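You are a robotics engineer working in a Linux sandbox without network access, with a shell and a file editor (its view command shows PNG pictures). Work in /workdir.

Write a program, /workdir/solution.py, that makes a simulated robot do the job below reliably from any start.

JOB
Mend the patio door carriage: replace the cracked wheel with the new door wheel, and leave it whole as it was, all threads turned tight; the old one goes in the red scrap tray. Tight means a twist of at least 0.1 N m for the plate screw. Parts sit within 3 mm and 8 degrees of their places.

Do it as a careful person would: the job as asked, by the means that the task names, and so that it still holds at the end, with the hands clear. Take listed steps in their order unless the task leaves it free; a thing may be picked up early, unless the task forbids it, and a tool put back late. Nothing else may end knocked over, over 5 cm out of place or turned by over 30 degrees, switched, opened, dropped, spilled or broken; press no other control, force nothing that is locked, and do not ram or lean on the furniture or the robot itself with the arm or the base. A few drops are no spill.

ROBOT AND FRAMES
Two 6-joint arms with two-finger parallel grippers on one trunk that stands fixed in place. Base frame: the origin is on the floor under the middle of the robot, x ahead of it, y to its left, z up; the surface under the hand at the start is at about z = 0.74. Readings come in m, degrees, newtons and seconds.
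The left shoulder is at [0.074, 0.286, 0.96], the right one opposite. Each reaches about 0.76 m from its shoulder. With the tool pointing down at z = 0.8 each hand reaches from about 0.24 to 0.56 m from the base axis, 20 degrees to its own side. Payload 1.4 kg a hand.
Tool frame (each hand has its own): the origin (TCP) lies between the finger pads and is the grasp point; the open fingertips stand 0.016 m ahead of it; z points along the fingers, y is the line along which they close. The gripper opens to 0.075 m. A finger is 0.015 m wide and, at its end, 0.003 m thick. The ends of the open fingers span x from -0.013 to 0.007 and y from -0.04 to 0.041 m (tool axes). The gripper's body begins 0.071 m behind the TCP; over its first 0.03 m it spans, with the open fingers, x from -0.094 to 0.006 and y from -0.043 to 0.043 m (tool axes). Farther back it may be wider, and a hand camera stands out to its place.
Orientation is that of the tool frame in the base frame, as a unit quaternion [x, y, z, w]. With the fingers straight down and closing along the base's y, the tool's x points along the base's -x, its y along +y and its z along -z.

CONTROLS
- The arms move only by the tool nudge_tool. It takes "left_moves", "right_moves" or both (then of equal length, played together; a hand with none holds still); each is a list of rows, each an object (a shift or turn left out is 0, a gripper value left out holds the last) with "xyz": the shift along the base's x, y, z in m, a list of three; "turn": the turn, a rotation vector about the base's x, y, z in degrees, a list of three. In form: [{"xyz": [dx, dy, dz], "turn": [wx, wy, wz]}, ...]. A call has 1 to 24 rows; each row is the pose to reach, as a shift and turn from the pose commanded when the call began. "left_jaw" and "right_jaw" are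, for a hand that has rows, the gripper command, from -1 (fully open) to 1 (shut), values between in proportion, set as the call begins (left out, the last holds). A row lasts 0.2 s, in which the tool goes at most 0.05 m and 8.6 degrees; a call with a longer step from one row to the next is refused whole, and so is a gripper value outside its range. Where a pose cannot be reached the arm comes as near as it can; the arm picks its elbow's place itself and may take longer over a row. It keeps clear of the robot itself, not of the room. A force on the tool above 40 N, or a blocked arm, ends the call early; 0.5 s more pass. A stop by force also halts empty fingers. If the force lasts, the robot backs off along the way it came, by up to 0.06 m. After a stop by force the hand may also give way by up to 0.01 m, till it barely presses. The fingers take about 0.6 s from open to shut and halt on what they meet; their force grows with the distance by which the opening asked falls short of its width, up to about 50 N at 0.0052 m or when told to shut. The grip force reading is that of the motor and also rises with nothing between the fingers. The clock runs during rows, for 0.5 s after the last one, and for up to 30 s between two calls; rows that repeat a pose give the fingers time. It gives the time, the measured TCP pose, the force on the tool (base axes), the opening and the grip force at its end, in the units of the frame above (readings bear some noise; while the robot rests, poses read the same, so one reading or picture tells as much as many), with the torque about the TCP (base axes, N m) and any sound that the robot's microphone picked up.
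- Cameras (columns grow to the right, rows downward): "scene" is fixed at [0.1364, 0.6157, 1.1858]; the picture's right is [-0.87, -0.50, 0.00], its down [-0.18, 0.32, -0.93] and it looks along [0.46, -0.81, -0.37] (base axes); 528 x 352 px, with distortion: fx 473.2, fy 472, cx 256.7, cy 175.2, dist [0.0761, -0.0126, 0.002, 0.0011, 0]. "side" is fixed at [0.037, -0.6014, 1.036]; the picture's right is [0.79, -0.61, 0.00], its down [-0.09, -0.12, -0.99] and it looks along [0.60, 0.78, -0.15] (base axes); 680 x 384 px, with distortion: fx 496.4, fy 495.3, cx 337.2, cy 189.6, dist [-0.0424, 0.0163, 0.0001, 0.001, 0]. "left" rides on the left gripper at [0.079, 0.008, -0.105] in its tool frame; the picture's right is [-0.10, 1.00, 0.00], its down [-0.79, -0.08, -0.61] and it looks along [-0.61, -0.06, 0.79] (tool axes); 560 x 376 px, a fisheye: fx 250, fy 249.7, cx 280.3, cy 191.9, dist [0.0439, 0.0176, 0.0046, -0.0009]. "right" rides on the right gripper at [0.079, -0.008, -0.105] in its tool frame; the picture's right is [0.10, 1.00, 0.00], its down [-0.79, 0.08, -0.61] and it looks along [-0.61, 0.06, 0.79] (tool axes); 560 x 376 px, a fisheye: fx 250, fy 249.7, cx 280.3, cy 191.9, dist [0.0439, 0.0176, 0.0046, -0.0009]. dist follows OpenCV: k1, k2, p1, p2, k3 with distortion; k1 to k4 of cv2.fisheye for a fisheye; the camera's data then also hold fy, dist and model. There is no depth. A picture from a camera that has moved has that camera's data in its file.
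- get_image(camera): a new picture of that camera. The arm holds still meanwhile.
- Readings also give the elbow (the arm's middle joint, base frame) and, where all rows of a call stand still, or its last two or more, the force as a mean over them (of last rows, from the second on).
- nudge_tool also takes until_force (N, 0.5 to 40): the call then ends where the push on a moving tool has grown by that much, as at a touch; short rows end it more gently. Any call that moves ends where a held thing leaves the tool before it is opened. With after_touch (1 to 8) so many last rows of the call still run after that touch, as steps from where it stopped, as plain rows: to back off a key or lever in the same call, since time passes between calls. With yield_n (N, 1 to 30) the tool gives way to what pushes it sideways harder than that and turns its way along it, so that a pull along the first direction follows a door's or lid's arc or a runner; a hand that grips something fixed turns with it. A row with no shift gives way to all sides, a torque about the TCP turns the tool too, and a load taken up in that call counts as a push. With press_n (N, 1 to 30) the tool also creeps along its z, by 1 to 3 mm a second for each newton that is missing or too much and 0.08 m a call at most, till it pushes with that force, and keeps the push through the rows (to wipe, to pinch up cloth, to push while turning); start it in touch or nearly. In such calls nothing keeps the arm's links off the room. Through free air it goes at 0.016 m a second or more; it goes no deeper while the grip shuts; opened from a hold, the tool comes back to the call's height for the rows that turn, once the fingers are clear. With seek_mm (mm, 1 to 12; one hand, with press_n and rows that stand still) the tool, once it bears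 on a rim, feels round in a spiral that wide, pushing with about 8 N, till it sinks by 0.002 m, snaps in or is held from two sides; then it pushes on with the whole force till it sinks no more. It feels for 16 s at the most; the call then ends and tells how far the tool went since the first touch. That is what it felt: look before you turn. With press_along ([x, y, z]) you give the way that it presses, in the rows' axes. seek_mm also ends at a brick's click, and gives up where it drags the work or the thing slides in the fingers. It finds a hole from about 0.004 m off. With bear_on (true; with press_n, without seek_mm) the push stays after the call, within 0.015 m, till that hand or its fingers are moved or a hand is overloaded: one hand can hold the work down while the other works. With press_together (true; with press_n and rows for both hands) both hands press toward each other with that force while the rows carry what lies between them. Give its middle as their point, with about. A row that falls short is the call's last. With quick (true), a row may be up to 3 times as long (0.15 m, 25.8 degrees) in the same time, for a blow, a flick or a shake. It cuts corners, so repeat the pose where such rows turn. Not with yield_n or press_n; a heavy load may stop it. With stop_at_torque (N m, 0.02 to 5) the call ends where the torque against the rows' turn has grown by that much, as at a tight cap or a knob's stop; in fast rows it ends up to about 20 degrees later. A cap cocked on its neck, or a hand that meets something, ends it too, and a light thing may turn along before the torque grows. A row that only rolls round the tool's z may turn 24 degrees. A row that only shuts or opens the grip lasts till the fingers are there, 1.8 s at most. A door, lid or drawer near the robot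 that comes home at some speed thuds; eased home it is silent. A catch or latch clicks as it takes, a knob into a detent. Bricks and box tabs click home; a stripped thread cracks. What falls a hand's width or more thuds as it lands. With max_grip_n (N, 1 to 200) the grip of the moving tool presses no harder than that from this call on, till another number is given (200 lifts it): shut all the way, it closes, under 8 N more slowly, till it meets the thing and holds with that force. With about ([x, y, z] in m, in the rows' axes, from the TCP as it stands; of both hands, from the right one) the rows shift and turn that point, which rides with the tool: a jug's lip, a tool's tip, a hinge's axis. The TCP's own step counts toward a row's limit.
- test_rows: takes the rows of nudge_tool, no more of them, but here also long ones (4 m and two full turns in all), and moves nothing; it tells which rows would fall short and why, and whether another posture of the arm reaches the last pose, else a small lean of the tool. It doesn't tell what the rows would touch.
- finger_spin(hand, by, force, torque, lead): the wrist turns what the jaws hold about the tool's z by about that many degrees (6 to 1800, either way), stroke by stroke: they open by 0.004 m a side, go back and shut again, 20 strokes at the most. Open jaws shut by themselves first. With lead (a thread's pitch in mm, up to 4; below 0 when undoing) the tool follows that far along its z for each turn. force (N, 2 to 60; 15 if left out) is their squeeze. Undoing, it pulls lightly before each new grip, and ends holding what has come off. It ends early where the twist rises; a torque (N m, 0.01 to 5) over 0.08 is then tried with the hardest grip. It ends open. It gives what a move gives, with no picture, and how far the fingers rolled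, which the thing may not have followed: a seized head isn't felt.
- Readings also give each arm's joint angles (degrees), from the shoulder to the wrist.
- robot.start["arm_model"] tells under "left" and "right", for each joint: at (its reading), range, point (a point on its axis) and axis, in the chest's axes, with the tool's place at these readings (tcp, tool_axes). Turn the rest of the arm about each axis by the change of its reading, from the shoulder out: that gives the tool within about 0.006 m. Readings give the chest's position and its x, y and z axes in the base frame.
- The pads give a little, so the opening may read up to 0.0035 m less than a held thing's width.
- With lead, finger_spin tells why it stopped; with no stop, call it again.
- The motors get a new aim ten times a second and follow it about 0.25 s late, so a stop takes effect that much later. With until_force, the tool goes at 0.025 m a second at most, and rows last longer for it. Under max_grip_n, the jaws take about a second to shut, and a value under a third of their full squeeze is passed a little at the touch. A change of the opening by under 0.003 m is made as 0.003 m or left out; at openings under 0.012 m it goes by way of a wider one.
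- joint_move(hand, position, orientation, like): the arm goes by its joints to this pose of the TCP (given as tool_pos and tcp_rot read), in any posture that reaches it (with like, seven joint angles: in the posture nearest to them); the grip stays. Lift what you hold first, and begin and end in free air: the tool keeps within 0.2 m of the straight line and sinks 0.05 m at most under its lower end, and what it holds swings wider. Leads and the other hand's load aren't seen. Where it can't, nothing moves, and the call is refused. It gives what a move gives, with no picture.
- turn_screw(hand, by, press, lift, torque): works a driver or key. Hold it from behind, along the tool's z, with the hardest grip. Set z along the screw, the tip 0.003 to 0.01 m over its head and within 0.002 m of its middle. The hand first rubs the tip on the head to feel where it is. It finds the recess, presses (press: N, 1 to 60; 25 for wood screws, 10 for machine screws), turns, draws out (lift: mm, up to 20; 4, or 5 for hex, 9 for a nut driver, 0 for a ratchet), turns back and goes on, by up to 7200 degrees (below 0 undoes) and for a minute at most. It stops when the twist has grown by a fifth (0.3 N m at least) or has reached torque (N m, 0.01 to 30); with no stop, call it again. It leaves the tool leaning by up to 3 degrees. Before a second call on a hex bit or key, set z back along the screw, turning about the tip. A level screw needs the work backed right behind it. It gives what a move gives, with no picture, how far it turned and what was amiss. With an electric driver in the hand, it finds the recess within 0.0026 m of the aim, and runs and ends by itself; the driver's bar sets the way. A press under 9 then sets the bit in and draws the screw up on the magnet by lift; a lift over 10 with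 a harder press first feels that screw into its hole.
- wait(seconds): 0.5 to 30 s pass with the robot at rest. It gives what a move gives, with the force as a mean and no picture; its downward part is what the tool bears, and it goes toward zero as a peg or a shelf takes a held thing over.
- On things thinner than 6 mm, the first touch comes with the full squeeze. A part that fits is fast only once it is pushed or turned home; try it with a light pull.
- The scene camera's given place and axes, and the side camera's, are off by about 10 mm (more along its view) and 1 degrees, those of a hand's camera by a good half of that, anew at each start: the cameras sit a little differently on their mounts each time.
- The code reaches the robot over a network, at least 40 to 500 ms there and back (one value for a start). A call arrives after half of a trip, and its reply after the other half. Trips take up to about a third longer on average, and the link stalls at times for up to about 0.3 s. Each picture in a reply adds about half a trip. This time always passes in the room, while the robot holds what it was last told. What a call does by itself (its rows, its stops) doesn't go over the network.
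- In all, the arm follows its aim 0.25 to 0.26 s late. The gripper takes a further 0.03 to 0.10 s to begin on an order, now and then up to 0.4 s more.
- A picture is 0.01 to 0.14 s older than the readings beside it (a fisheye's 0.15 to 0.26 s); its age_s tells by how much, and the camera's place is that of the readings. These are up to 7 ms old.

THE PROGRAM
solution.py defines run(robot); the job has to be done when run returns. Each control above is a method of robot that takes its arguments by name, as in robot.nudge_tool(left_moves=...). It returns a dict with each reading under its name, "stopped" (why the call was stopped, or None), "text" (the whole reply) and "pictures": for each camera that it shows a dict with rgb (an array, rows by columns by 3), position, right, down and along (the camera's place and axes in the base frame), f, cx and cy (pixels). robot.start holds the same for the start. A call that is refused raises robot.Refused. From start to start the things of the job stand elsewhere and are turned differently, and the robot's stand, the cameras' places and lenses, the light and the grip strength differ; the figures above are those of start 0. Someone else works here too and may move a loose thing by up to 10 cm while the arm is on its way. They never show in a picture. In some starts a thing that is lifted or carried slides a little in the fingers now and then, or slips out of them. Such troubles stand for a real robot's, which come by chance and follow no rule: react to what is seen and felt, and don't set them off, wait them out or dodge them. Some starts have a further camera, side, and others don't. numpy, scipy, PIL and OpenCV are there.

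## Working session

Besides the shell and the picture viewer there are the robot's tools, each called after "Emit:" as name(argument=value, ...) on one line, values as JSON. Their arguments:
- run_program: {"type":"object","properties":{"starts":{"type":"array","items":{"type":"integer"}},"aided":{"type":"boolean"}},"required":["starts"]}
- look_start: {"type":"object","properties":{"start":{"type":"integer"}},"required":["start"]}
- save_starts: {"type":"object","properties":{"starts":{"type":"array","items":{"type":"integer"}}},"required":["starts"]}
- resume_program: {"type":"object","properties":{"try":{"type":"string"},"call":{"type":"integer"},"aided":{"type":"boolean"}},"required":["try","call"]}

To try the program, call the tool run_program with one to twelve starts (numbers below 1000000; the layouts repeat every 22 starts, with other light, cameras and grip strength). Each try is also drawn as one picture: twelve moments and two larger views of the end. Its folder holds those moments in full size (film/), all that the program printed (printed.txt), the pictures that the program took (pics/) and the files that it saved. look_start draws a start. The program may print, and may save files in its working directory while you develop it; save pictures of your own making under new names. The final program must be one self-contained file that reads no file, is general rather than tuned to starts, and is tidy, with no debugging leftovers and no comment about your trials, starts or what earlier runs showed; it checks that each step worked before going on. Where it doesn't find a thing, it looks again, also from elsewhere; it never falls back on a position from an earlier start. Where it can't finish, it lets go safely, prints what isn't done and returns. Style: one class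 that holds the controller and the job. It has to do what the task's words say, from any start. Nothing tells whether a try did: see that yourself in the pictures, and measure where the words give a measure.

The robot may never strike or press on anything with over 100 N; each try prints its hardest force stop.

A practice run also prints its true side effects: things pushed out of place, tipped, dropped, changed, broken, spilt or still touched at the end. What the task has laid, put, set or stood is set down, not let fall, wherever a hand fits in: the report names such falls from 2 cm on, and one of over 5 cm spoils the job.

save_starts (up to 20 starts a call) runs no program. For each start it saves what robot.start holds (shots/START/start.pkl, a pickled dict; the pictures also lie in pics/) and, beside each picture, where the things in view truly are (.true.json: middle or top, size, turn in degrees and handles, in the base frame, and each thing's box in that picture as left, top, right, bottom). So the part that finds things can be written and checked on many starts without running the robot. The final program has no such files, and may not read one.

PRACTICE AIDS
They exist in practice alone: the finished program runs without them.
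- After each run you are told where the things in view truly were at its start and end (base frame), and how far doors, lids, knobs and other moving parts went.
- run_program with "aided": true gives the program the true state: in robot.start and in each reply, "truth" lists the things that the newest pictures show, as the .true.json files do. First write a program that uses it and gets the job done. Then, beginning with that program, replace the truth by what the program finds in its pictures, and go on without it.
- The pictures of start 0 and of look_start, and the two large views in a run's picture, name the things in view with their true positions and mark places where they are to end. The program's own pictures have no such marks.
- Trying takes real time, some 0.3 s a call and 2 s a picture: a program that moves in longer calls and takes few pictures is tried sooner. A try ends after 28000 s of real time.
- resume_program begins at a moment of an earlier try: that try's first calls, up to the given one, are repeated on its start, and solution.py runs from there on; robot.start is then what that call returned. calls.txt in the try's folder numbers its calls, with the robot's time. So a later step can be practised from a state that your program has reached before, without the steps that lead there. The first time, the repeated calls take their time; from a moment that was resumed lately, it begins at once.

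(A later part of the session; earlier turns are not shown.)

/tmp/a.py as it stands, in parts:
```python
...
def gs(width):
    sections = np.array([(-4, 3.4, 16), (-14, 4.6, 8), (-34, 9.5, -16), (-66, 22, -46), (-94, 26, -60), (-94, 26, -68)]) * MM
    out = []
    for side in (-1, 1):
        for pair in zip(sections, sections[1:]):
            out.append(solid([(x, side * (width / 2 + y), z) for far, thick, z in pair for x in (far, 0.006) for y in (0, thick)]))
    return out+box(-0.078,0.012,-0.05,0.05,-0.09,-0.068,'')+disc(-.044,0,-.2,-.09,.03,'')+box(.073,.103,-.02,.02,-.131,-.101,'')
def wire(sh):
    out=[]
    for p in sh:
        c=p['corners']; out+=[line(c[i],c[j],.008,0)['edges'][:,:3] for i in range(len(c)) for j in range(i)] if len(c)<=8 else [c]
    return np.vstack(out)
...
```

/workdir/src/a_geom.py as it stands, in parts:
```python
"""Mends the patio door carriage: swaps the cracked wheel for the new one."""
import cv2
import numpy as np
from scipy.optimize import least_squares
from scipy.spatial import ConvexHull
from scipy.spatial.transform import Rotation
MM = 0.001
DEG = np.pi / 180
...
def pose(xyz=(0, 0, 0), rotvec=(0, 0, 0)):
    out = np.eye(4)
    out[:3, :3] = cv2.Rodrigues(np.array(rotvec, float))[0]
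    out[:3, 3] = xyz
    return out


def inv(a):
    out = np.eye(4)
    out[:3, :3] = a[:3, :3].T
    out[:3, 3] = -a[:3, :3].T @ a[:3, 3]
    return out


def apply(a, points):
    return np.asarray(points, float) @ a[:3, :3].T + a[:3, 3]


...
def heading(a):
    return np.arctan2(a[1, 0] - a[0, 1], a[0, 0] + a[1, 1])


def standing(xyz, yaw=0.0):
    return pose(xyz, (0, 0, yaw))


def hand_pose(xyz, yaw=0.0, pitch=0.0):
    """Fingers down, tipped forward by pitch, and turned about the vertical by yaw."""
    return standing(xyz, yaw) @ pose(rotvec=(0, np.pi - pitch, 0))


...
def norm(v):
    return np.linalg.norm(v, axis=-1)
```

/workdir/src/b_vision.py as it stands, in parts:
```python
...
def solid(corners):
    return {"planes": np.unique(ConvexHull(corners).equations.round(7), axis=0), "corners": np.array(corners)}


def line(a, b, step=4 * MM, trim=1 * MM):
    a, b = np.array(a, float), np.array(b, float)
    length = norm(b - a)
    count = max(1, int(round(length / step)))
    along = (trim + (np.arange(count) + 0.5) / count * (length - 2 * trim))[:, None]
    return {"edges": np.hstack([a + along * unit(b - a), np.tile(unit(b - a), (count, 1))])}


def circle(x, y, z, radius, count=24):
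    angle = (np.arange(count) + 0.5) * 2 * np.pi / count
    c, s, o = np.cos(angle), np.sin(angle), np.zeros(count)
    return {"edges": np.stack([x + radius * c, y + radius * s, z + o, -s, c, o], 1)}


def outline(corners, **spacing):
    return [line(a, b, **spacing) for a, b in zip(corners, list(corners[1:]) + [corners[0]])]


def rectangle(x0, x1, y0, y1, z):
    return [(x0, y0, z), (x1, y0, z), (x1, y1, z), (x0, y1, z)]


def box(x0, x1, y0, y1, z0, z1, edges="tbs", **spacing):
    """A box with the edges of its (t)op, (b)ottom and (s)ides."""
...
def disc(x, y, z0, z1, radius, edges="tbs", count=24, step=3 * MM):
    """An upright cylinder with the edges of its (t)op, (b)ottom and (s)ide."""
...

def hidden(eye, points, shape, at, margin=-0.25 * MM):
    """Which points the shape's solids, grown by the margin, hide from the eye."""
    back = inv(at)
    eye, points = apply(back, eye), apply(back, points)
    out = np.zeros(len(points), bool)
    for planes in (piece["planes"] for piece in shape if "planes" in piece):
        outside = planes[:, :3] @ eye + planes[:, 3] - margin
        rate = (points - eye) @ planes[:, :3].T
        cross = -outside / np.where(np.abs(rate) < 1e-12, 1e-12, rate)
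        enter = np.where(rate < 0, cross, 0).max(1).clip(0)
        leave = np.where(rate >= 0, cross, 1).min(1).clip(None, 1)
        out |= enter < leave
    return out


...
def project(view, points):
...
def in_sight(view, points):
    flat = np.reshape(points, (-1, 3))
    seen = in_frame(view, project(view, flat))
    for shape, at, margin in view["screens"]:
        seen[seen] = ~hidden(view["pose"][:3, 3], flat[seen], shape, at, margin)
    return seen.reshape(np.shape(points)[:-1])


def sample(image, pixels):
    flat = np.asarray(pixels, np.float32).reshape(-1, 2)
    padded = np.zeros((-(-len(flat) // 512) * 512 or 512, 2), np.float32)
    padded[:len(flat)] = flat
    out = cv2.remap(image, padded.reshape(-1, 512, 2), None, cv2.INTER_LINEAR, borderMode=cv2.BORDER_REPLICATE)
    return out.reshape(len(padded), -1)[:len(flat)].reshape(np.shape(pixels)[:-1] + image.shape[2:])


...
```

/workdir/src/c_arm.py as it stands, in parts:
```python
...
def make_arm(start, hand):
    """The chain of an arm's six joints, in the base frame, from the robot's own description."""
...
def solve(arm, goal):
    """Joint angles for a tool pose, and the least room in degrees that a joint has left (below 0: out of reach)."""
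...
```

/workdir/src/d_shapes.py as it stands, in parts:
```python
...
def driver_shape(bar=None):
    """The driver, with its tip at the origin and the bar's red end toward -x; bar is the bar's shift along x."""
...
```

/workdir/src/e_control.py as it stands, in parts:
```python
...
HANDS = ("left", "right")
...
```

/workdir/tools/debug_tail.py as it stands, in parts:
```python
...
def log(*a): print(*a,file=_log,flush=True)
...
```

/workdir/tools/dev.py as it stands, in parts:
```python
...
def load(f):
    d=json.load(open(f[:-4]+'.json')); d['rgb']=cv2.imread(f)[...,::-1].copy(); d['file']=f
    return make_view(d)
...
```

View /workdir/view/a.png

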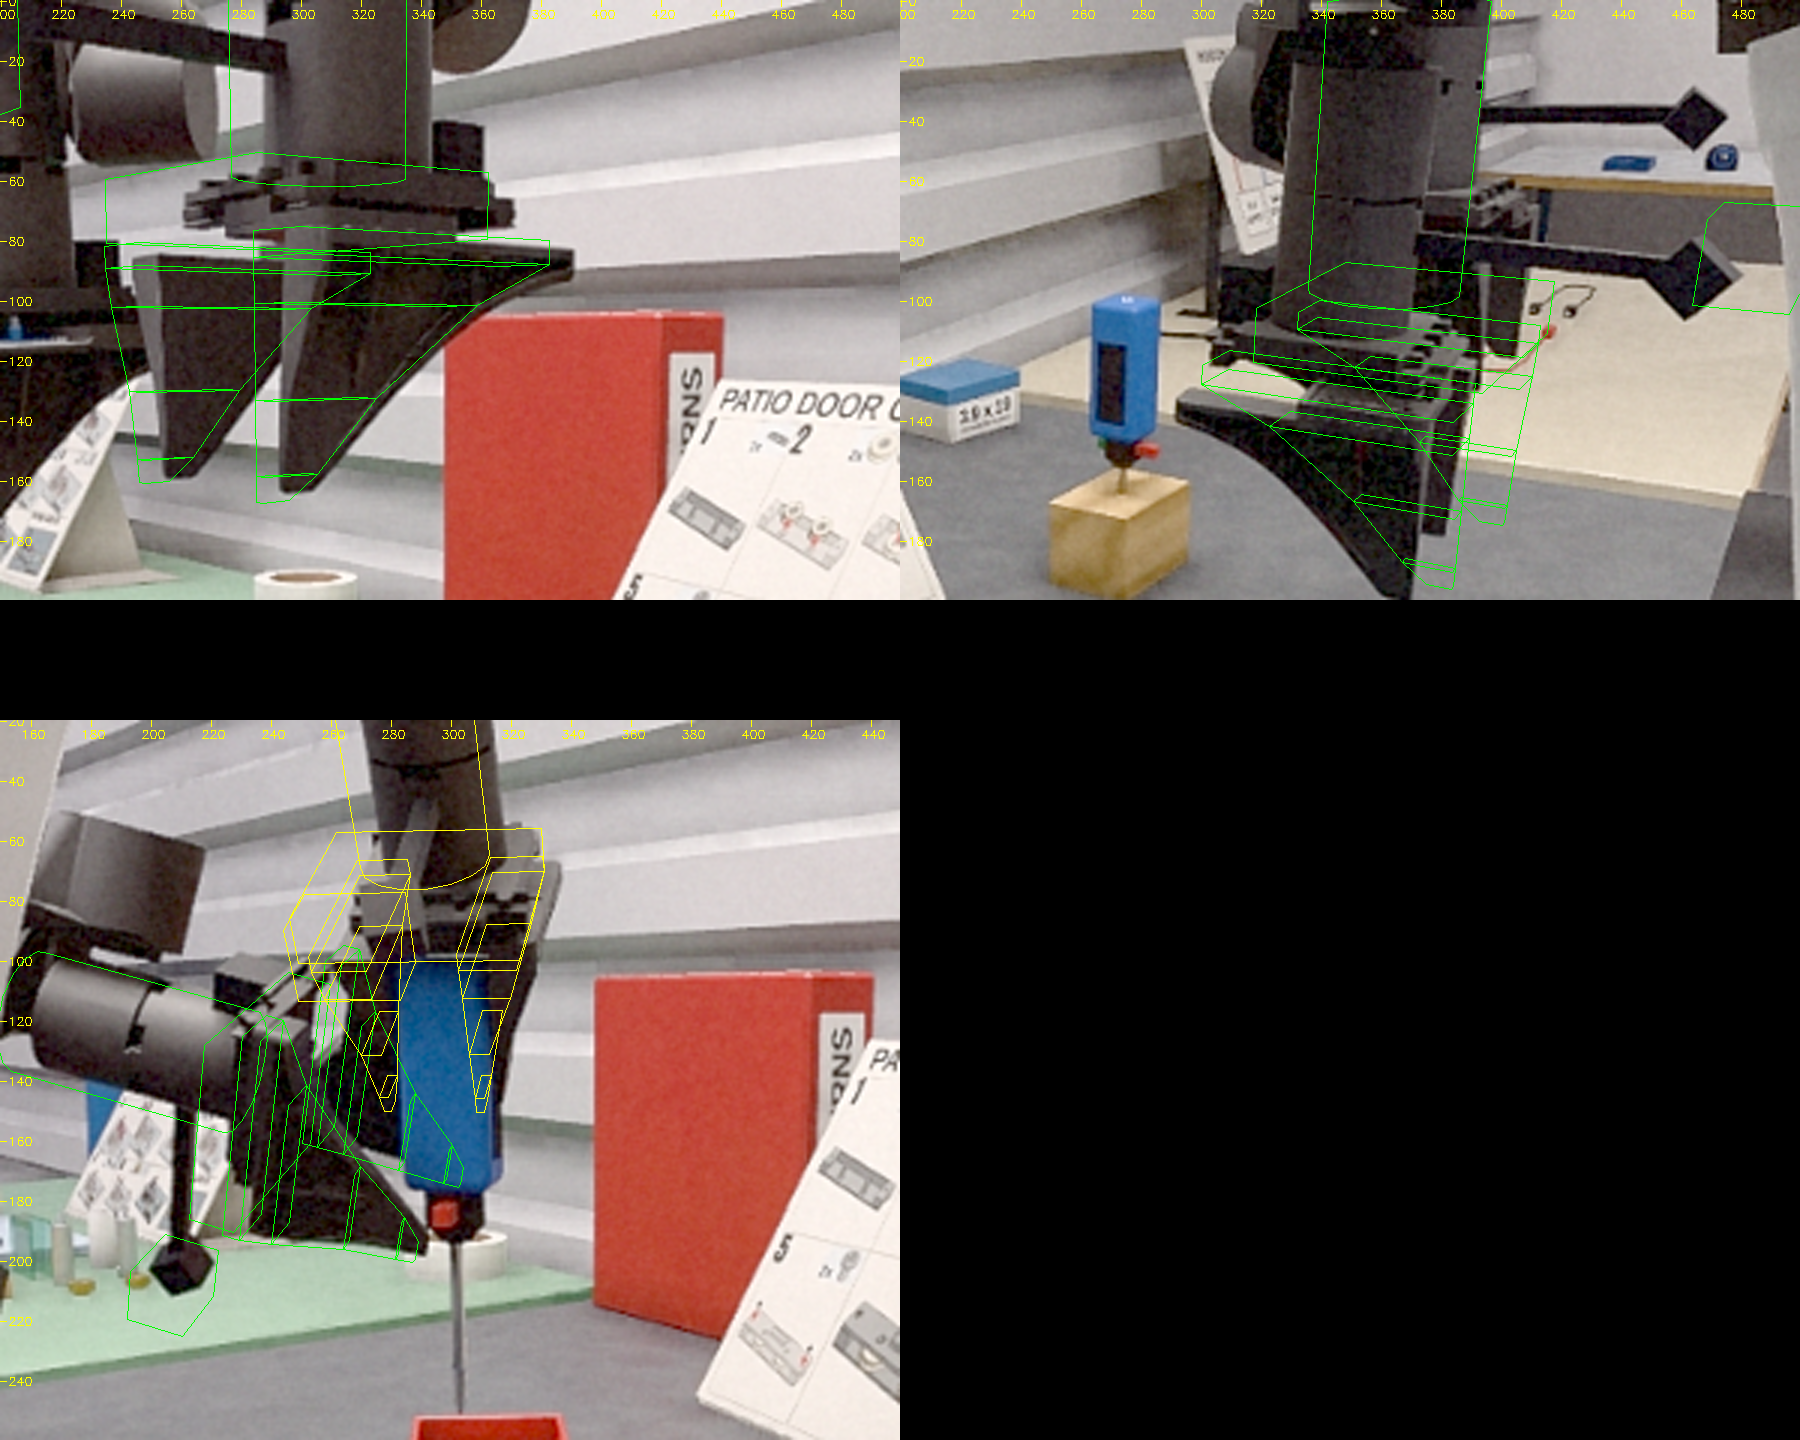

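```bash
cd /workdir; cat > /tmp/b.py <<'EOF'
exec(open('/tmp/a.py').read().split('ims=[]')[0])
arms={h:make_arm(st,h) for h in HANDS}
def dist(pts,sh): return min((pts@p['planes'][:,:3].T+p['planes'][:,3]).max(1).min() for p in sh if 'planes' in p)
def pinch_pose(side,roll=20*DEG,pitch=75*DEG,back=0,y=.008):
    n=np.array([np.cos(roll),0,np.sin(roll)]); mm=np.array([-np.sin(roll),0,np.cos(roll)])
    a=np.array([-.030,0,.0985]); b=np.array([.021,0,.141])
    p=n*(n@(a+b)/2)+mm*(mm@a-.004)
    return hand_pose((side*p[0],y,p[2]),-90*DEG,pitch)@pose(rotvec=(0,0,side*roll))@pose((0,0,-back))
for P in (30,42):
  G=hand_pose((-.006,0,.162),0,P*DEG)
  for side in (1,-1):
    for pitch in (75,90,100,110):
      row=[]
      for roll in (15,20,25):
        L=pinch_pose(side,roll*DEG,pitch*DEG)
        row.append([round(1000*dist(apply(inv(G)@L,wire(gs(w))),gs(.042))) for w in (.075,.05)]+[round(1000*dist(apply(L,wire(gs(.075))),driver_shape(-.005*side)))])
      print(P,side,pitch,row)
for xyz in ((.42,0,1.0),(.40,-.03,1.0),(.40,-.05,1.03)):
 for yaw in (30,45):
  for tilt in (0,15):
    D=standing(xyz,yaw*DEG)@pose(rotvec=(tilt*DEG,0,0))@pose((0,0,-.162))
    print(xyz,yaw,tilt,[round(solve(arms['right'],D@hand_pose((-.006,0,.162),0,P*DEG))[1]) for P in (30,42)],[[round(min(solve(arms['left'],D@pinch_pose(s,pitch=p*DEG,back=b))[1] for b in (0,.09))) for s in (1,-1)] for p in (90,100,110)])
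EOF
python3 /tmp/b.py | tail -28
```

```text
30 1 75 [[1, 0, 5], [-2, -3, 1], [-5, -5, -3]]
30 1 90 [[14, 9, 6], [11, 6, 5], [8, 2, 3]]
30 1 100 [[19, 13, 6], [17, 11, 5], [11, 7, 4]]
30 1 110 [[24, 18, 5], [20, 15, 4], [17, 11, 3]]
30 -1 75 [[-5, -6, 5], [-7, -6, 1], [-7, -7, -3]]
30 -1 90 [[10, 7, 6], [8, 5, 5], [4, 1, 3]]
30 -1 100 [[17, 12, 6], [14, 9, 5], [9, 6, 4]]
30 -1 110 [[23, 16, 5], [18, 13, 4], [16, 9, 3]]
42 1 75 [[5, 1, 5], [1, -3, 1], [-2, -3, -3]]
42 1 90 [[15, 9, 6], [12, 5, 5], [8, 2, 3]]
42 1 100 [[19, 14, 6], [16, 11, 5], [12, 8, 4]]
42 1 110 [[23, 18, 5], [20, 16, 4], [15, 11, 3]]
42 -1 75 [[-7, -6, 5], [-6, -6, 1], [-8, -6, -3]]
42 -1 90 [[9, 7, 6], [6, 5, 5], [3, 1, 3]]
42 -1 100 [[17, 14, 6], [14, 9, 5], [9, 8, 4]]
42 -1 110 [[22, 18, 5], [19, 15, 4], [15, 11, 3]]
(0.42, 0, 1.0) 30 0 [28, 38] [[5, 7], [-659, -588], [-1258, -1267]]
(0.42, 0, 1.0) 30 15 [30, 40] [[12, 14], [6, 9], [-280, -236]]
(0.42, 0, 1.0) 45 0 [28, 38] [[3, 4], [-649, -650], [-1258, -1247]]
(0.42, 0, 1.0) 45 15 [27, 37] [[9, 10], [4, 4], [-312, -304]]
(0.4, -0.03, 1.0) 30 0 [34, 37] [[5, 6], [-655, -592], [-1227, -1226]]
(0.4, -0.03, 1.0) 30 15 [35, 36] [[11, 12], [6, 7], [-280, -241]]
(0.4, -0.03, 1.0) 45 0 [34, 37] [[4, 4], [-640, -641], [-1229, -1227]]
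(0.4, -0.03, 1.0) 45 15 [33, 38] [[9, 10], [4, 4], [-302, -300]]
(0.4, -0.05, 1.03) 30 0 [31, 39] [[7, 9], [-344, -316], [-986, -1001]]
(0.4, -0.05, 1.03) 30 15 [33, 38] [[14, 16], [8, 10], [1, 1]]
(0.4, -0.05, 1.03) 45 0 [31, 39] [[6, 6], [-341, -342], [-962, -962]]
(0.4, -0.05, 1.03) 45 15 [28, 39] [[13, 13], [7, 7], [1, 1]]
```

```bash
cd /workdir; ls src; cat > /tmp/c.py <<'EOF'
exec(open('/tmp/b.py').read().split('for P in (30,42):')[0])
for xyz in ((.40,-.04,1.03),(.38,-.06,1.03),(.38,-.08,1.02)):
 for yaw in (20,35):
  for tilt in (20,28):
    D=standing(xyz,yaw*DEG)@pose(rotvec=(tilt*DEG,0,0))@pose((0,0,-.162))
    print(xyz,yaw,tilt,[round(solve(arms['right'],D@hand_pose((-.006,0,.162),0,P*DEG))[1]) for P in (30,42)],[round(min(solve(arms['left'],D@pinch_pose(s,18*DEG,pitch=100*DEG,back=b))[1] for b in (0,.09))) for s in (1,-1)],np.degrees(solve(arms['left'],D@pinch_pose(1,18*DEG,pitch=100*DEG,back=.09))[0]).round(),D[:3,3].round(2))
EOF
python3 /tmp/c.py | tail -12; python3 - <<'EOF'
import pickle
st=pickle.load(open('/workdir/shots/0/start.pkl','rb')); print([k for k in st]); print(st['text'][-400:] if 'text' in st else '')
EOF
grep -h "sound\|heard\|click\|hum" /workdir/runs/01[5-8]_start0/log.txt | sed 's/.*\]//' | sort | uniq -c | head
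```

```text
a_geom.py
b_vision.py
c_arm.py
d_shapes.py
e_control.py
(0.4, -0.04, 1.03) 20 20 [35, 37] [14, 16] [ 21. -12. 148. -31.  42. -29.] [0.38 0.01 0.88]
(0.4, -0.04, 1.03) 20 28 [37, 35] [19, 21] [ 22. -15. 138.  -6.  45. -37.] [0.37 0.03 0.89]
(0.4, -0.04, 1.03) 35 20 [32, 39] [10, 10] [ 36. -22. 156. -34.  71. -21.] [0.37 0.01 0.88]
(0.4, -0.04, 1.03) 35 28 [33, 38] [15, 16] [ 36. -25. 146. -12.  72. -24.] [0.36 0.02 0.89]
(0.38, -0.06, 1.03) 20 20 [38, 34] [12, 14] [ 27. -14. 150. -32.  48. -27.] [ 0.36 -0.01  0.88]
(0.38, -0.06, 1.03) 20 28 [39, 32] [17, 19] [ 28. -18. 140.  -9.  50. -34.] [0.35 0.01 0.89]
(0.38, -0.06, 1.03) 35 20 [34, 36] [9, 10] [ 43. -22. 156. -34.  78. -20.] [ 0.35 -0.01  0.88]
(0.38, -0.06, 1.03) 35 28 [35, 35] [14, 15] [ 44. -26. 146. -12.  79. -22.] [0.34 0.   0.89]
(0.38, -0.08, 1.02) 20 20 [39, 32] [12, 14] [ 31. -10. 150. -37.  52. -26.] [ 0.36 -0.03  0.87]
(0.38, -0.08, 1.02) 20 28 [37, 30] [17, 19] [ 32. -14. 141. -14.  54. -32.] [ 0.35 -0.01  0.88]
(0.38, -0.08, 1.02) 35 20 [36, 34] [10, 10] [ 47. -16. 156. -39.  82. -19.] [ 0.35 -0.03  0.87]
(0.38, -0.08, 1.02) 35 28 [36, 33] [15, 15] [ 47. -21. 146. -17.  83. -20.] [ 0.34 -0.02  0.88]
['stopped', 'text', 'clock', 'left_tool_pos', 'left_tcp_rot', 'left_wrist_force', 'left_torque', 'left_width', 'left_grip_force', 'left_joint angles', 'left_elbow', 'right_tool_pos', 'right_tcp_rot', 'right_wrist_force', 'right_torque', 'right_width', 'right_grip_force', 'right_joint angles', 'right_elbow', 'chest position', 'chest axes', 'pictures', 'arm_model']
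2119]
right_tool_pos: [0.2899, -0.1643, 1.0022]
right_tcp_rot: [-0.002, 1.0, 0.003, 0.001]
right_wrist_force: [0.8, -0.6, 0.0]
right_torque: [0.02, 0.03, 0.03]
right_width: 0.075
right_grip_force: 0.0
right_joint angles: [26.2, 7.3, 0.0, 91.7, 80.7, 89.7, 26.0]
right_elbow: [0.108, -0.276, 1.222]
chest position: [0.0, -0.0001, 0.9602]
chest axes: [[1.0, 0.0, 0.0], [0.0, 1.0, 0.0], [0.0, 0.0, 1.0]]
```

```bash
cd /workdir; cp -r src /tmp/src_old; cat > src/d_shapes.py <<'EOF'


# ---------------------------------------------------------------- the things, measured in m
# Each frame lies under its thing's middle. The carriage's has y along the plate and the wheels toward -x.

BENCH = 0.74
PINS = [(-0.006, y) for y in (-0.04, 0.04)]
SCREWS = [(0.0, y) for y in (-0.094, 0.094)]
WHEEL_SEAT, SPACER_SEAT, PLATE_SEAT, PIN_TOP = 0.0157, 0.0315, 0.0382, 0.045
HEAD_TOP, RECESS, THREAD = 0.05, 0.0027, 0.004
BLOCK_TOP, BLOCK_FLOOR, TRAY_FLOOR, BAR_TRAVEL = 0.07, 0.006, 0.004, 0.005

STAND = box(-0.044, 0.042, -0.1279, 0.1279, 0, 0.0069) + box(-0.0319, 0.0295, -0.1141, 0.1141, 0.0069, 0.0137)
STAND += [piece for x in (-0.0371, 0.035) for y in (-0.1211, 0.1211)
          for piece in disc(x, y, 0.0069, 0.009, 0.0025, "t", 8)]
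STAND += box(0.08, 0.1106, -0.1001, -0.0199, 0, 0.0128)
BODY = [piece for ends in ((-0.1053, -0.0831), (0.0831, 0.1053))
        for piece in box(-0.0231, 0.0231, *ends, 0.0137, 0.0379, "ts")]
BODY += box(0.0192, 0.0231, -0.0831, 0.0831, 0.0137, 0.037, "t") + [circle(*xy, 0.0379, 0.0029, 10) for xy in SCREWS]
BODY += [piece for xy in PINS for piece in disc(*xy, 0.0137, 0.0428, 0.006, "s")]
PLATE = box(-0.0231, 0.0231, -0.1052, 0.1052, 0, 0.0066, "tb") + [circle(*xy, 0.0066, 0.0063) for xy in PINS]
PLATE += box(-0.0056, 0.0056, -0.0245, 0.0245, 0.0066, 0.018, "tb")
PLATE += [piece for xy in SCREWS for piece in disc(*xy, 0.0066, 0.016, 0.0055, "")]
WHEEL = disc(0, 0, 0.0012, 0.0148, 0.022, "tb", 40) + [circle(0, 0, 0.0148, 0.006, 14)]
SPACER = disc(0, 0, 0, 0.0058, 0.012, "tb", 32)
BLOCK = box(-0.035, 0.035, -0.0525, 0.0525, 0, BLOCK_TOP) + [circle(0, 0, BLOCK_TOP, 0.0054, 14)]
TRAY = box(-0.048, 0.048, -0.06, 0.06, 0, 0.027)[1:] + box(-0.048, 0.048, -0.06, 0.06, 0, TRAY_FLOOR, "")
TRAY += [box(*wall, 0, 0.027, "")[0] for wall in ((-0.048, -0.044, -0.06, 0.06), (0.044, 0.048, -0.06, 0.06),
                                                  (-0.048, 0.048, -0.06, -0.056), (-0.048, 0.048, 0.056, 0.06))]
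BOARD = [(-0.05, -0.21, 0.002), (-0.05, 0.21, 0.002), (0.1, 0.21, 0.265), (0.1, -0.21, 0.265)]
LEAFLET = outline(BOARD, step=8 * MM) + [solid(BOARD + [(0.14, y, 0) for y in (-0.21, 0.21)])]

# How each kind of thing looks from above: its colour, the height where that shows, and its half sizes or radius.
# For what gets carried: its width between the fingers, the squeeze and its weight in N.
KINDS = {
    "stand": {"shape": STAND, "colour": "blue", "top": 0.01, "half": (0.043, 0.128)},
    "body": {"shape": BODY},
    "block": {"shape": BLOCK, "colour": "yellow", "top": 0.05, "half": (0.04, 0.055)},
    "tray": {"shape": TRAY, "colour": "red", "top": 0.016, "half": (0.05, 0.062)},
    "leaflet": {"shape": LEAFLET, "colour": "white", "top": 0.0, "half": (0.05, 0.22)},
    "driver": {"width": 0.042, "squeeze": 200, "weight": 3.1},
    "plate": {"shape": PLATE, "colour": "white", "top": 0.006, "half": (0.023, 0.105),
              "width": 0.051, "squeeze": 40, "weight": 2.7},
    "new wheel": {"shape": WHEEL, "colour": "white", "top": 0.012, "half": (0.023,),
                  "width": 0.043, "squeeze": 25, "weight": 0.2},
    "cracked wheel": {"shape": WHEEL, "colour": "yellow", "top": 0.012, "half": (0.023,),
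                      "width": 0.043, "squeeze": 25, "weight": 0.2},
    "spacer": {"shape": SPACER, "colour": "yellow", "top": 0.005, "half": (0.013,),
               "width": 0.023, "squeeze": 20, "weight": 0.1},
    "good wheel": {"shape": WHEEL},
    "other spacer": {"shape": SPACER},
}


def driver_shape(bar=None):
    """The driver, with its tip at the origin and the bar's red end toward -x; bar is the bar's shift along x."""
    corners = [disc(x, y, 0.118, 0.22, 0.006, "s", step=5 * MM) for x in (-0.015, 0.015) for y in (-0.015, 0.015)]
    out = [corner[1] for corner in corners] + [solid(np.vstack([corner[0]["corners"] for corner in corners]))]
    for side in (-1, 1):
        out += [line((side * 0.0195, -0.012, z), (side * 0.0195, 0.012, z)) for z in (0.1135, 0.2193)]
        out += [line((-0.012, side * 0.0195, z), (0.012, side * 0.0195, z)) for z in (0.1135, 0.2193)]
        out += outline([(x, side * 0.0213, z) for x, z, _ in rectangle(-0.013, 0.013, 0.1263, 0.1903, 0)])
    out += disc(0, 0, 0.095, 0.1135, 0.0143, "s") + disc(0, 0, 0.012, 0.086, 0.0033, "s")
    out += disc(0, 0, 0, 0.012, 0.002, "")
    if bar is not None:
        out += box(bar - 0.0252, bar + 0.0252, -0.004, 0.004, 0.0985, 0.1066, step=3 * MM, trim=0.5 * MM)
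    return out


def finger_outline(width):
    """The edges of both fingers that their own camera sees, in the tool's frame."""
    back = np.array([(5.25, 3.3, 15), (5.3, 4.6, 8), (5.5, 6.45, -4), (5.65, 9.45, -16), (5.8, 15.35, -30),
                     (6.0, 20.2, -42), (6.1, 24.9, -54)]) * MM
    face = np.array([(-3.3, 0, 15.5), (-12.8, 0.33, 8), (-22.8, 0.52, -4), (-33.1, 1.35, -15)]) * MM
    tip = np.array([(5.25, 0.4, 16), (5.25, 2.6, 16)]) * MM
    out = []
    for side in (-1, 1):
        for chain, step in ((back, 2 * MM), (face, 3 * MM), (tip, 0.4 * MM)):
            chain = (chain + (0, width / 2, 0)) * (1, side, 1)
            out += [line(a, b, step, 0) for a, b in zip(chain, chain[1:])]
    return out


@lru_cache(maxsize=None)
def gripper_solids(millimetres):
    """The gripper's fingers, at an opening of so many mm, and its body, in the tool's frame."""
    sections = np.array([(-4, 3.4, 16), (-14, 4.6, 8), (-34, 9.5, -16), (-66, 22, -46), (-94, 26, -66)]) * MM
    out = [solid([(x, side * (millimetres * MM / 2 + y), z) for far, thick, z in pair
                  for x in (far, 0.006) for y in (0, thick)])
           for side in (-1, 1) for pair in zip(sections, sections[1:])]
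    return out + box(-0.09, 0.008, -0.05, 0.05, -0.09, -0.06, "") + box(-0.075, -0.013, -0.03, 0.03, -0.25, -0.09, "")


@lru_cache(maxsize=None)
def gripper_points(millimetres):
    """Points all over the gripper and its camera, and how much room each of them wants."""
    pieces = gripper_solids(millimetres) + box(0.075, 0.1, -0.02, 0.02, -0.128, -0.103, "")
    points = np.vstack([outer_points(pieces), line((0, 0, -0.125), (0.075, 0, -0.115), 0.01)["edges"][:, :3]])
    return points, np.minimum(0.08 * (0.016 - points[:, 2]), 0.008)


# ---------------------------------------------------------------- colours, and first guesses of where things are

CELL = 4 * MM


def bench_grid(height, cell=CELL):
    axes = np.arange(0.2, 0.85, cell), np.arange(-0.6, 0.4, cell), [BENCH + height]
    return np.stack(np.meshgrid(*axes, indexing="ij"), -1)[:, :, 0]


def colours(view, points):
    """How much, from 0 to 1, the view shows each colour at these points. The bench is taken to be grey."""
    if "grey" not in view:
        spots = bench_grid(0, 0.02)[2:-8, 7:-7]
        spots = spots[in_sight(view, spots)]
        view["grey"] = np.median(sample(view["image"], project(view, spots)), 0) if len(spots) > 40 else 110
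    r, g, b = np.moveaxis(np.log((sample(view["image"], project(view, points)) + 8) / (view["grey"] + 8)), -1, 0)
    signs = {"blue": b - r - 0.28, "red": r - g - 0.55, "green": g - np.maximum(r, b) - 0.25,
             "yellow": np.minimum(r - b - 0.32, 0.55 - r + g), "white": np.minimum(g - 0.3, 0.32 - np.abs(r - b)),
             "grey": np.minimum(0.2 - np.abs(r - b), 0.7 - np.abs(g))}
    return {name: (0.5 + 5 * sign).clip(0, 1) for name, sign in signs.items()}


def guesses(view, kind, count=3):
    """The upright poses at which the view shows most of the kind's colour, with little of it round about."""
    grid = bench_grid(kind["top"])
    seen = in_sight(view, grid).astype(np.float32)
    colour = (colours(view, grid)[kind["colour"]] * seen).astype(np.float32)
    reach = int(norm(np.array(kind["half"])) / CELL) + 6
    x, y = np.mgrid[-reach:reach + 1, -reach:reach + 1] * CELL
    yaws = np.arange(-90, 90, 10) * DEG if len(kind["half"]) == 2 else [0.0]
    scores = []
    for yaw in yaws:
        along = np.abs([x * np.cos(yaw) + y * np.sin(yaw), y * np.cos(yaw) - x * np.sin(yaw)])
        beyond = (np.array([np.hypot(x, y)] if len(yaws) == 1 else along).T - kind["half"]).max(-1).T
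        shares = []
        for zone in (beyond < 0, (beyond > 0.004) & (beyond < 0.02)):
            zone = (zone / zone.sum()).astype(np.float32)
            sums = [cv2.filter2D(layer, -1, zone, borderType=cv2.BORDER_CONSTANT) for layer in (colour, seen)]
            shares.append(sums[0] / np.maximum(sums[1], 0.7))
        scores.append(shares[0] - shares[1])
    best, out = np.max(scores, 0), []
    while len(out) < count and best.max() > 0.12:
        i, j = np.unravel_index(best.argmax(), best.shape)
        out.append(standing((*grid[i, j, :2], BENCH), yaws[np.argmax([score[i, j] for score in scores])]))
        best[norm(grid - grid[i, j]) < 1.5 * min(kind["half"])] = 0
    return out
EOF
python3 - <<'EOF'
import re
p='/workdir/src/a_geom.py'; s=open(p).read()
s=s.replace('"""\nimport cv2','"""\nfrom functools import lru_cache\nfrom itertools import combinations\n\nimport cv2').replace('from scipy.optimize import least_squares\n','')
s=s.replace('''def hand_pose(''','''def upright(a, height):
    return standing((a[0, 3], a[1, 3], height), heading(a))


def hand_pose(''')
open(p,'w').write(s)
p='/workdir/src/b_vision.py'; s=open(p).read()
s=s.replace('''def hidden(''','''def outer_points(shape):
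    """The corners of a shape's solids, and points between those of the simpler ones."""
    out = []
    for corners in (piece["corners"] for piece in shape if "corners" in piece):
        pairs = combinations(corners, 2) if len(corners) <= 8 else ()
        out += [corners] + [line(a, b, 0.03, 0)["edges"][:, :3] for a, b in pairs]
    return np.unique(np.vstack(out).round(4), axis=0)


def distance(points, shape, at):
    """How far, at the least, each point lies outside the shape's solids."""
    points = apply(inv(at), points)
    solids = [piece["planes"] for piece in shape if "planes" in piece]
    return np.min([(points @ planes[:, :3].T + planes[:, 3]).max(1) for planes in solids], 0)


def hidden(''')
open(p,'w').write(s)
EOF
```

```text
(no output)
```

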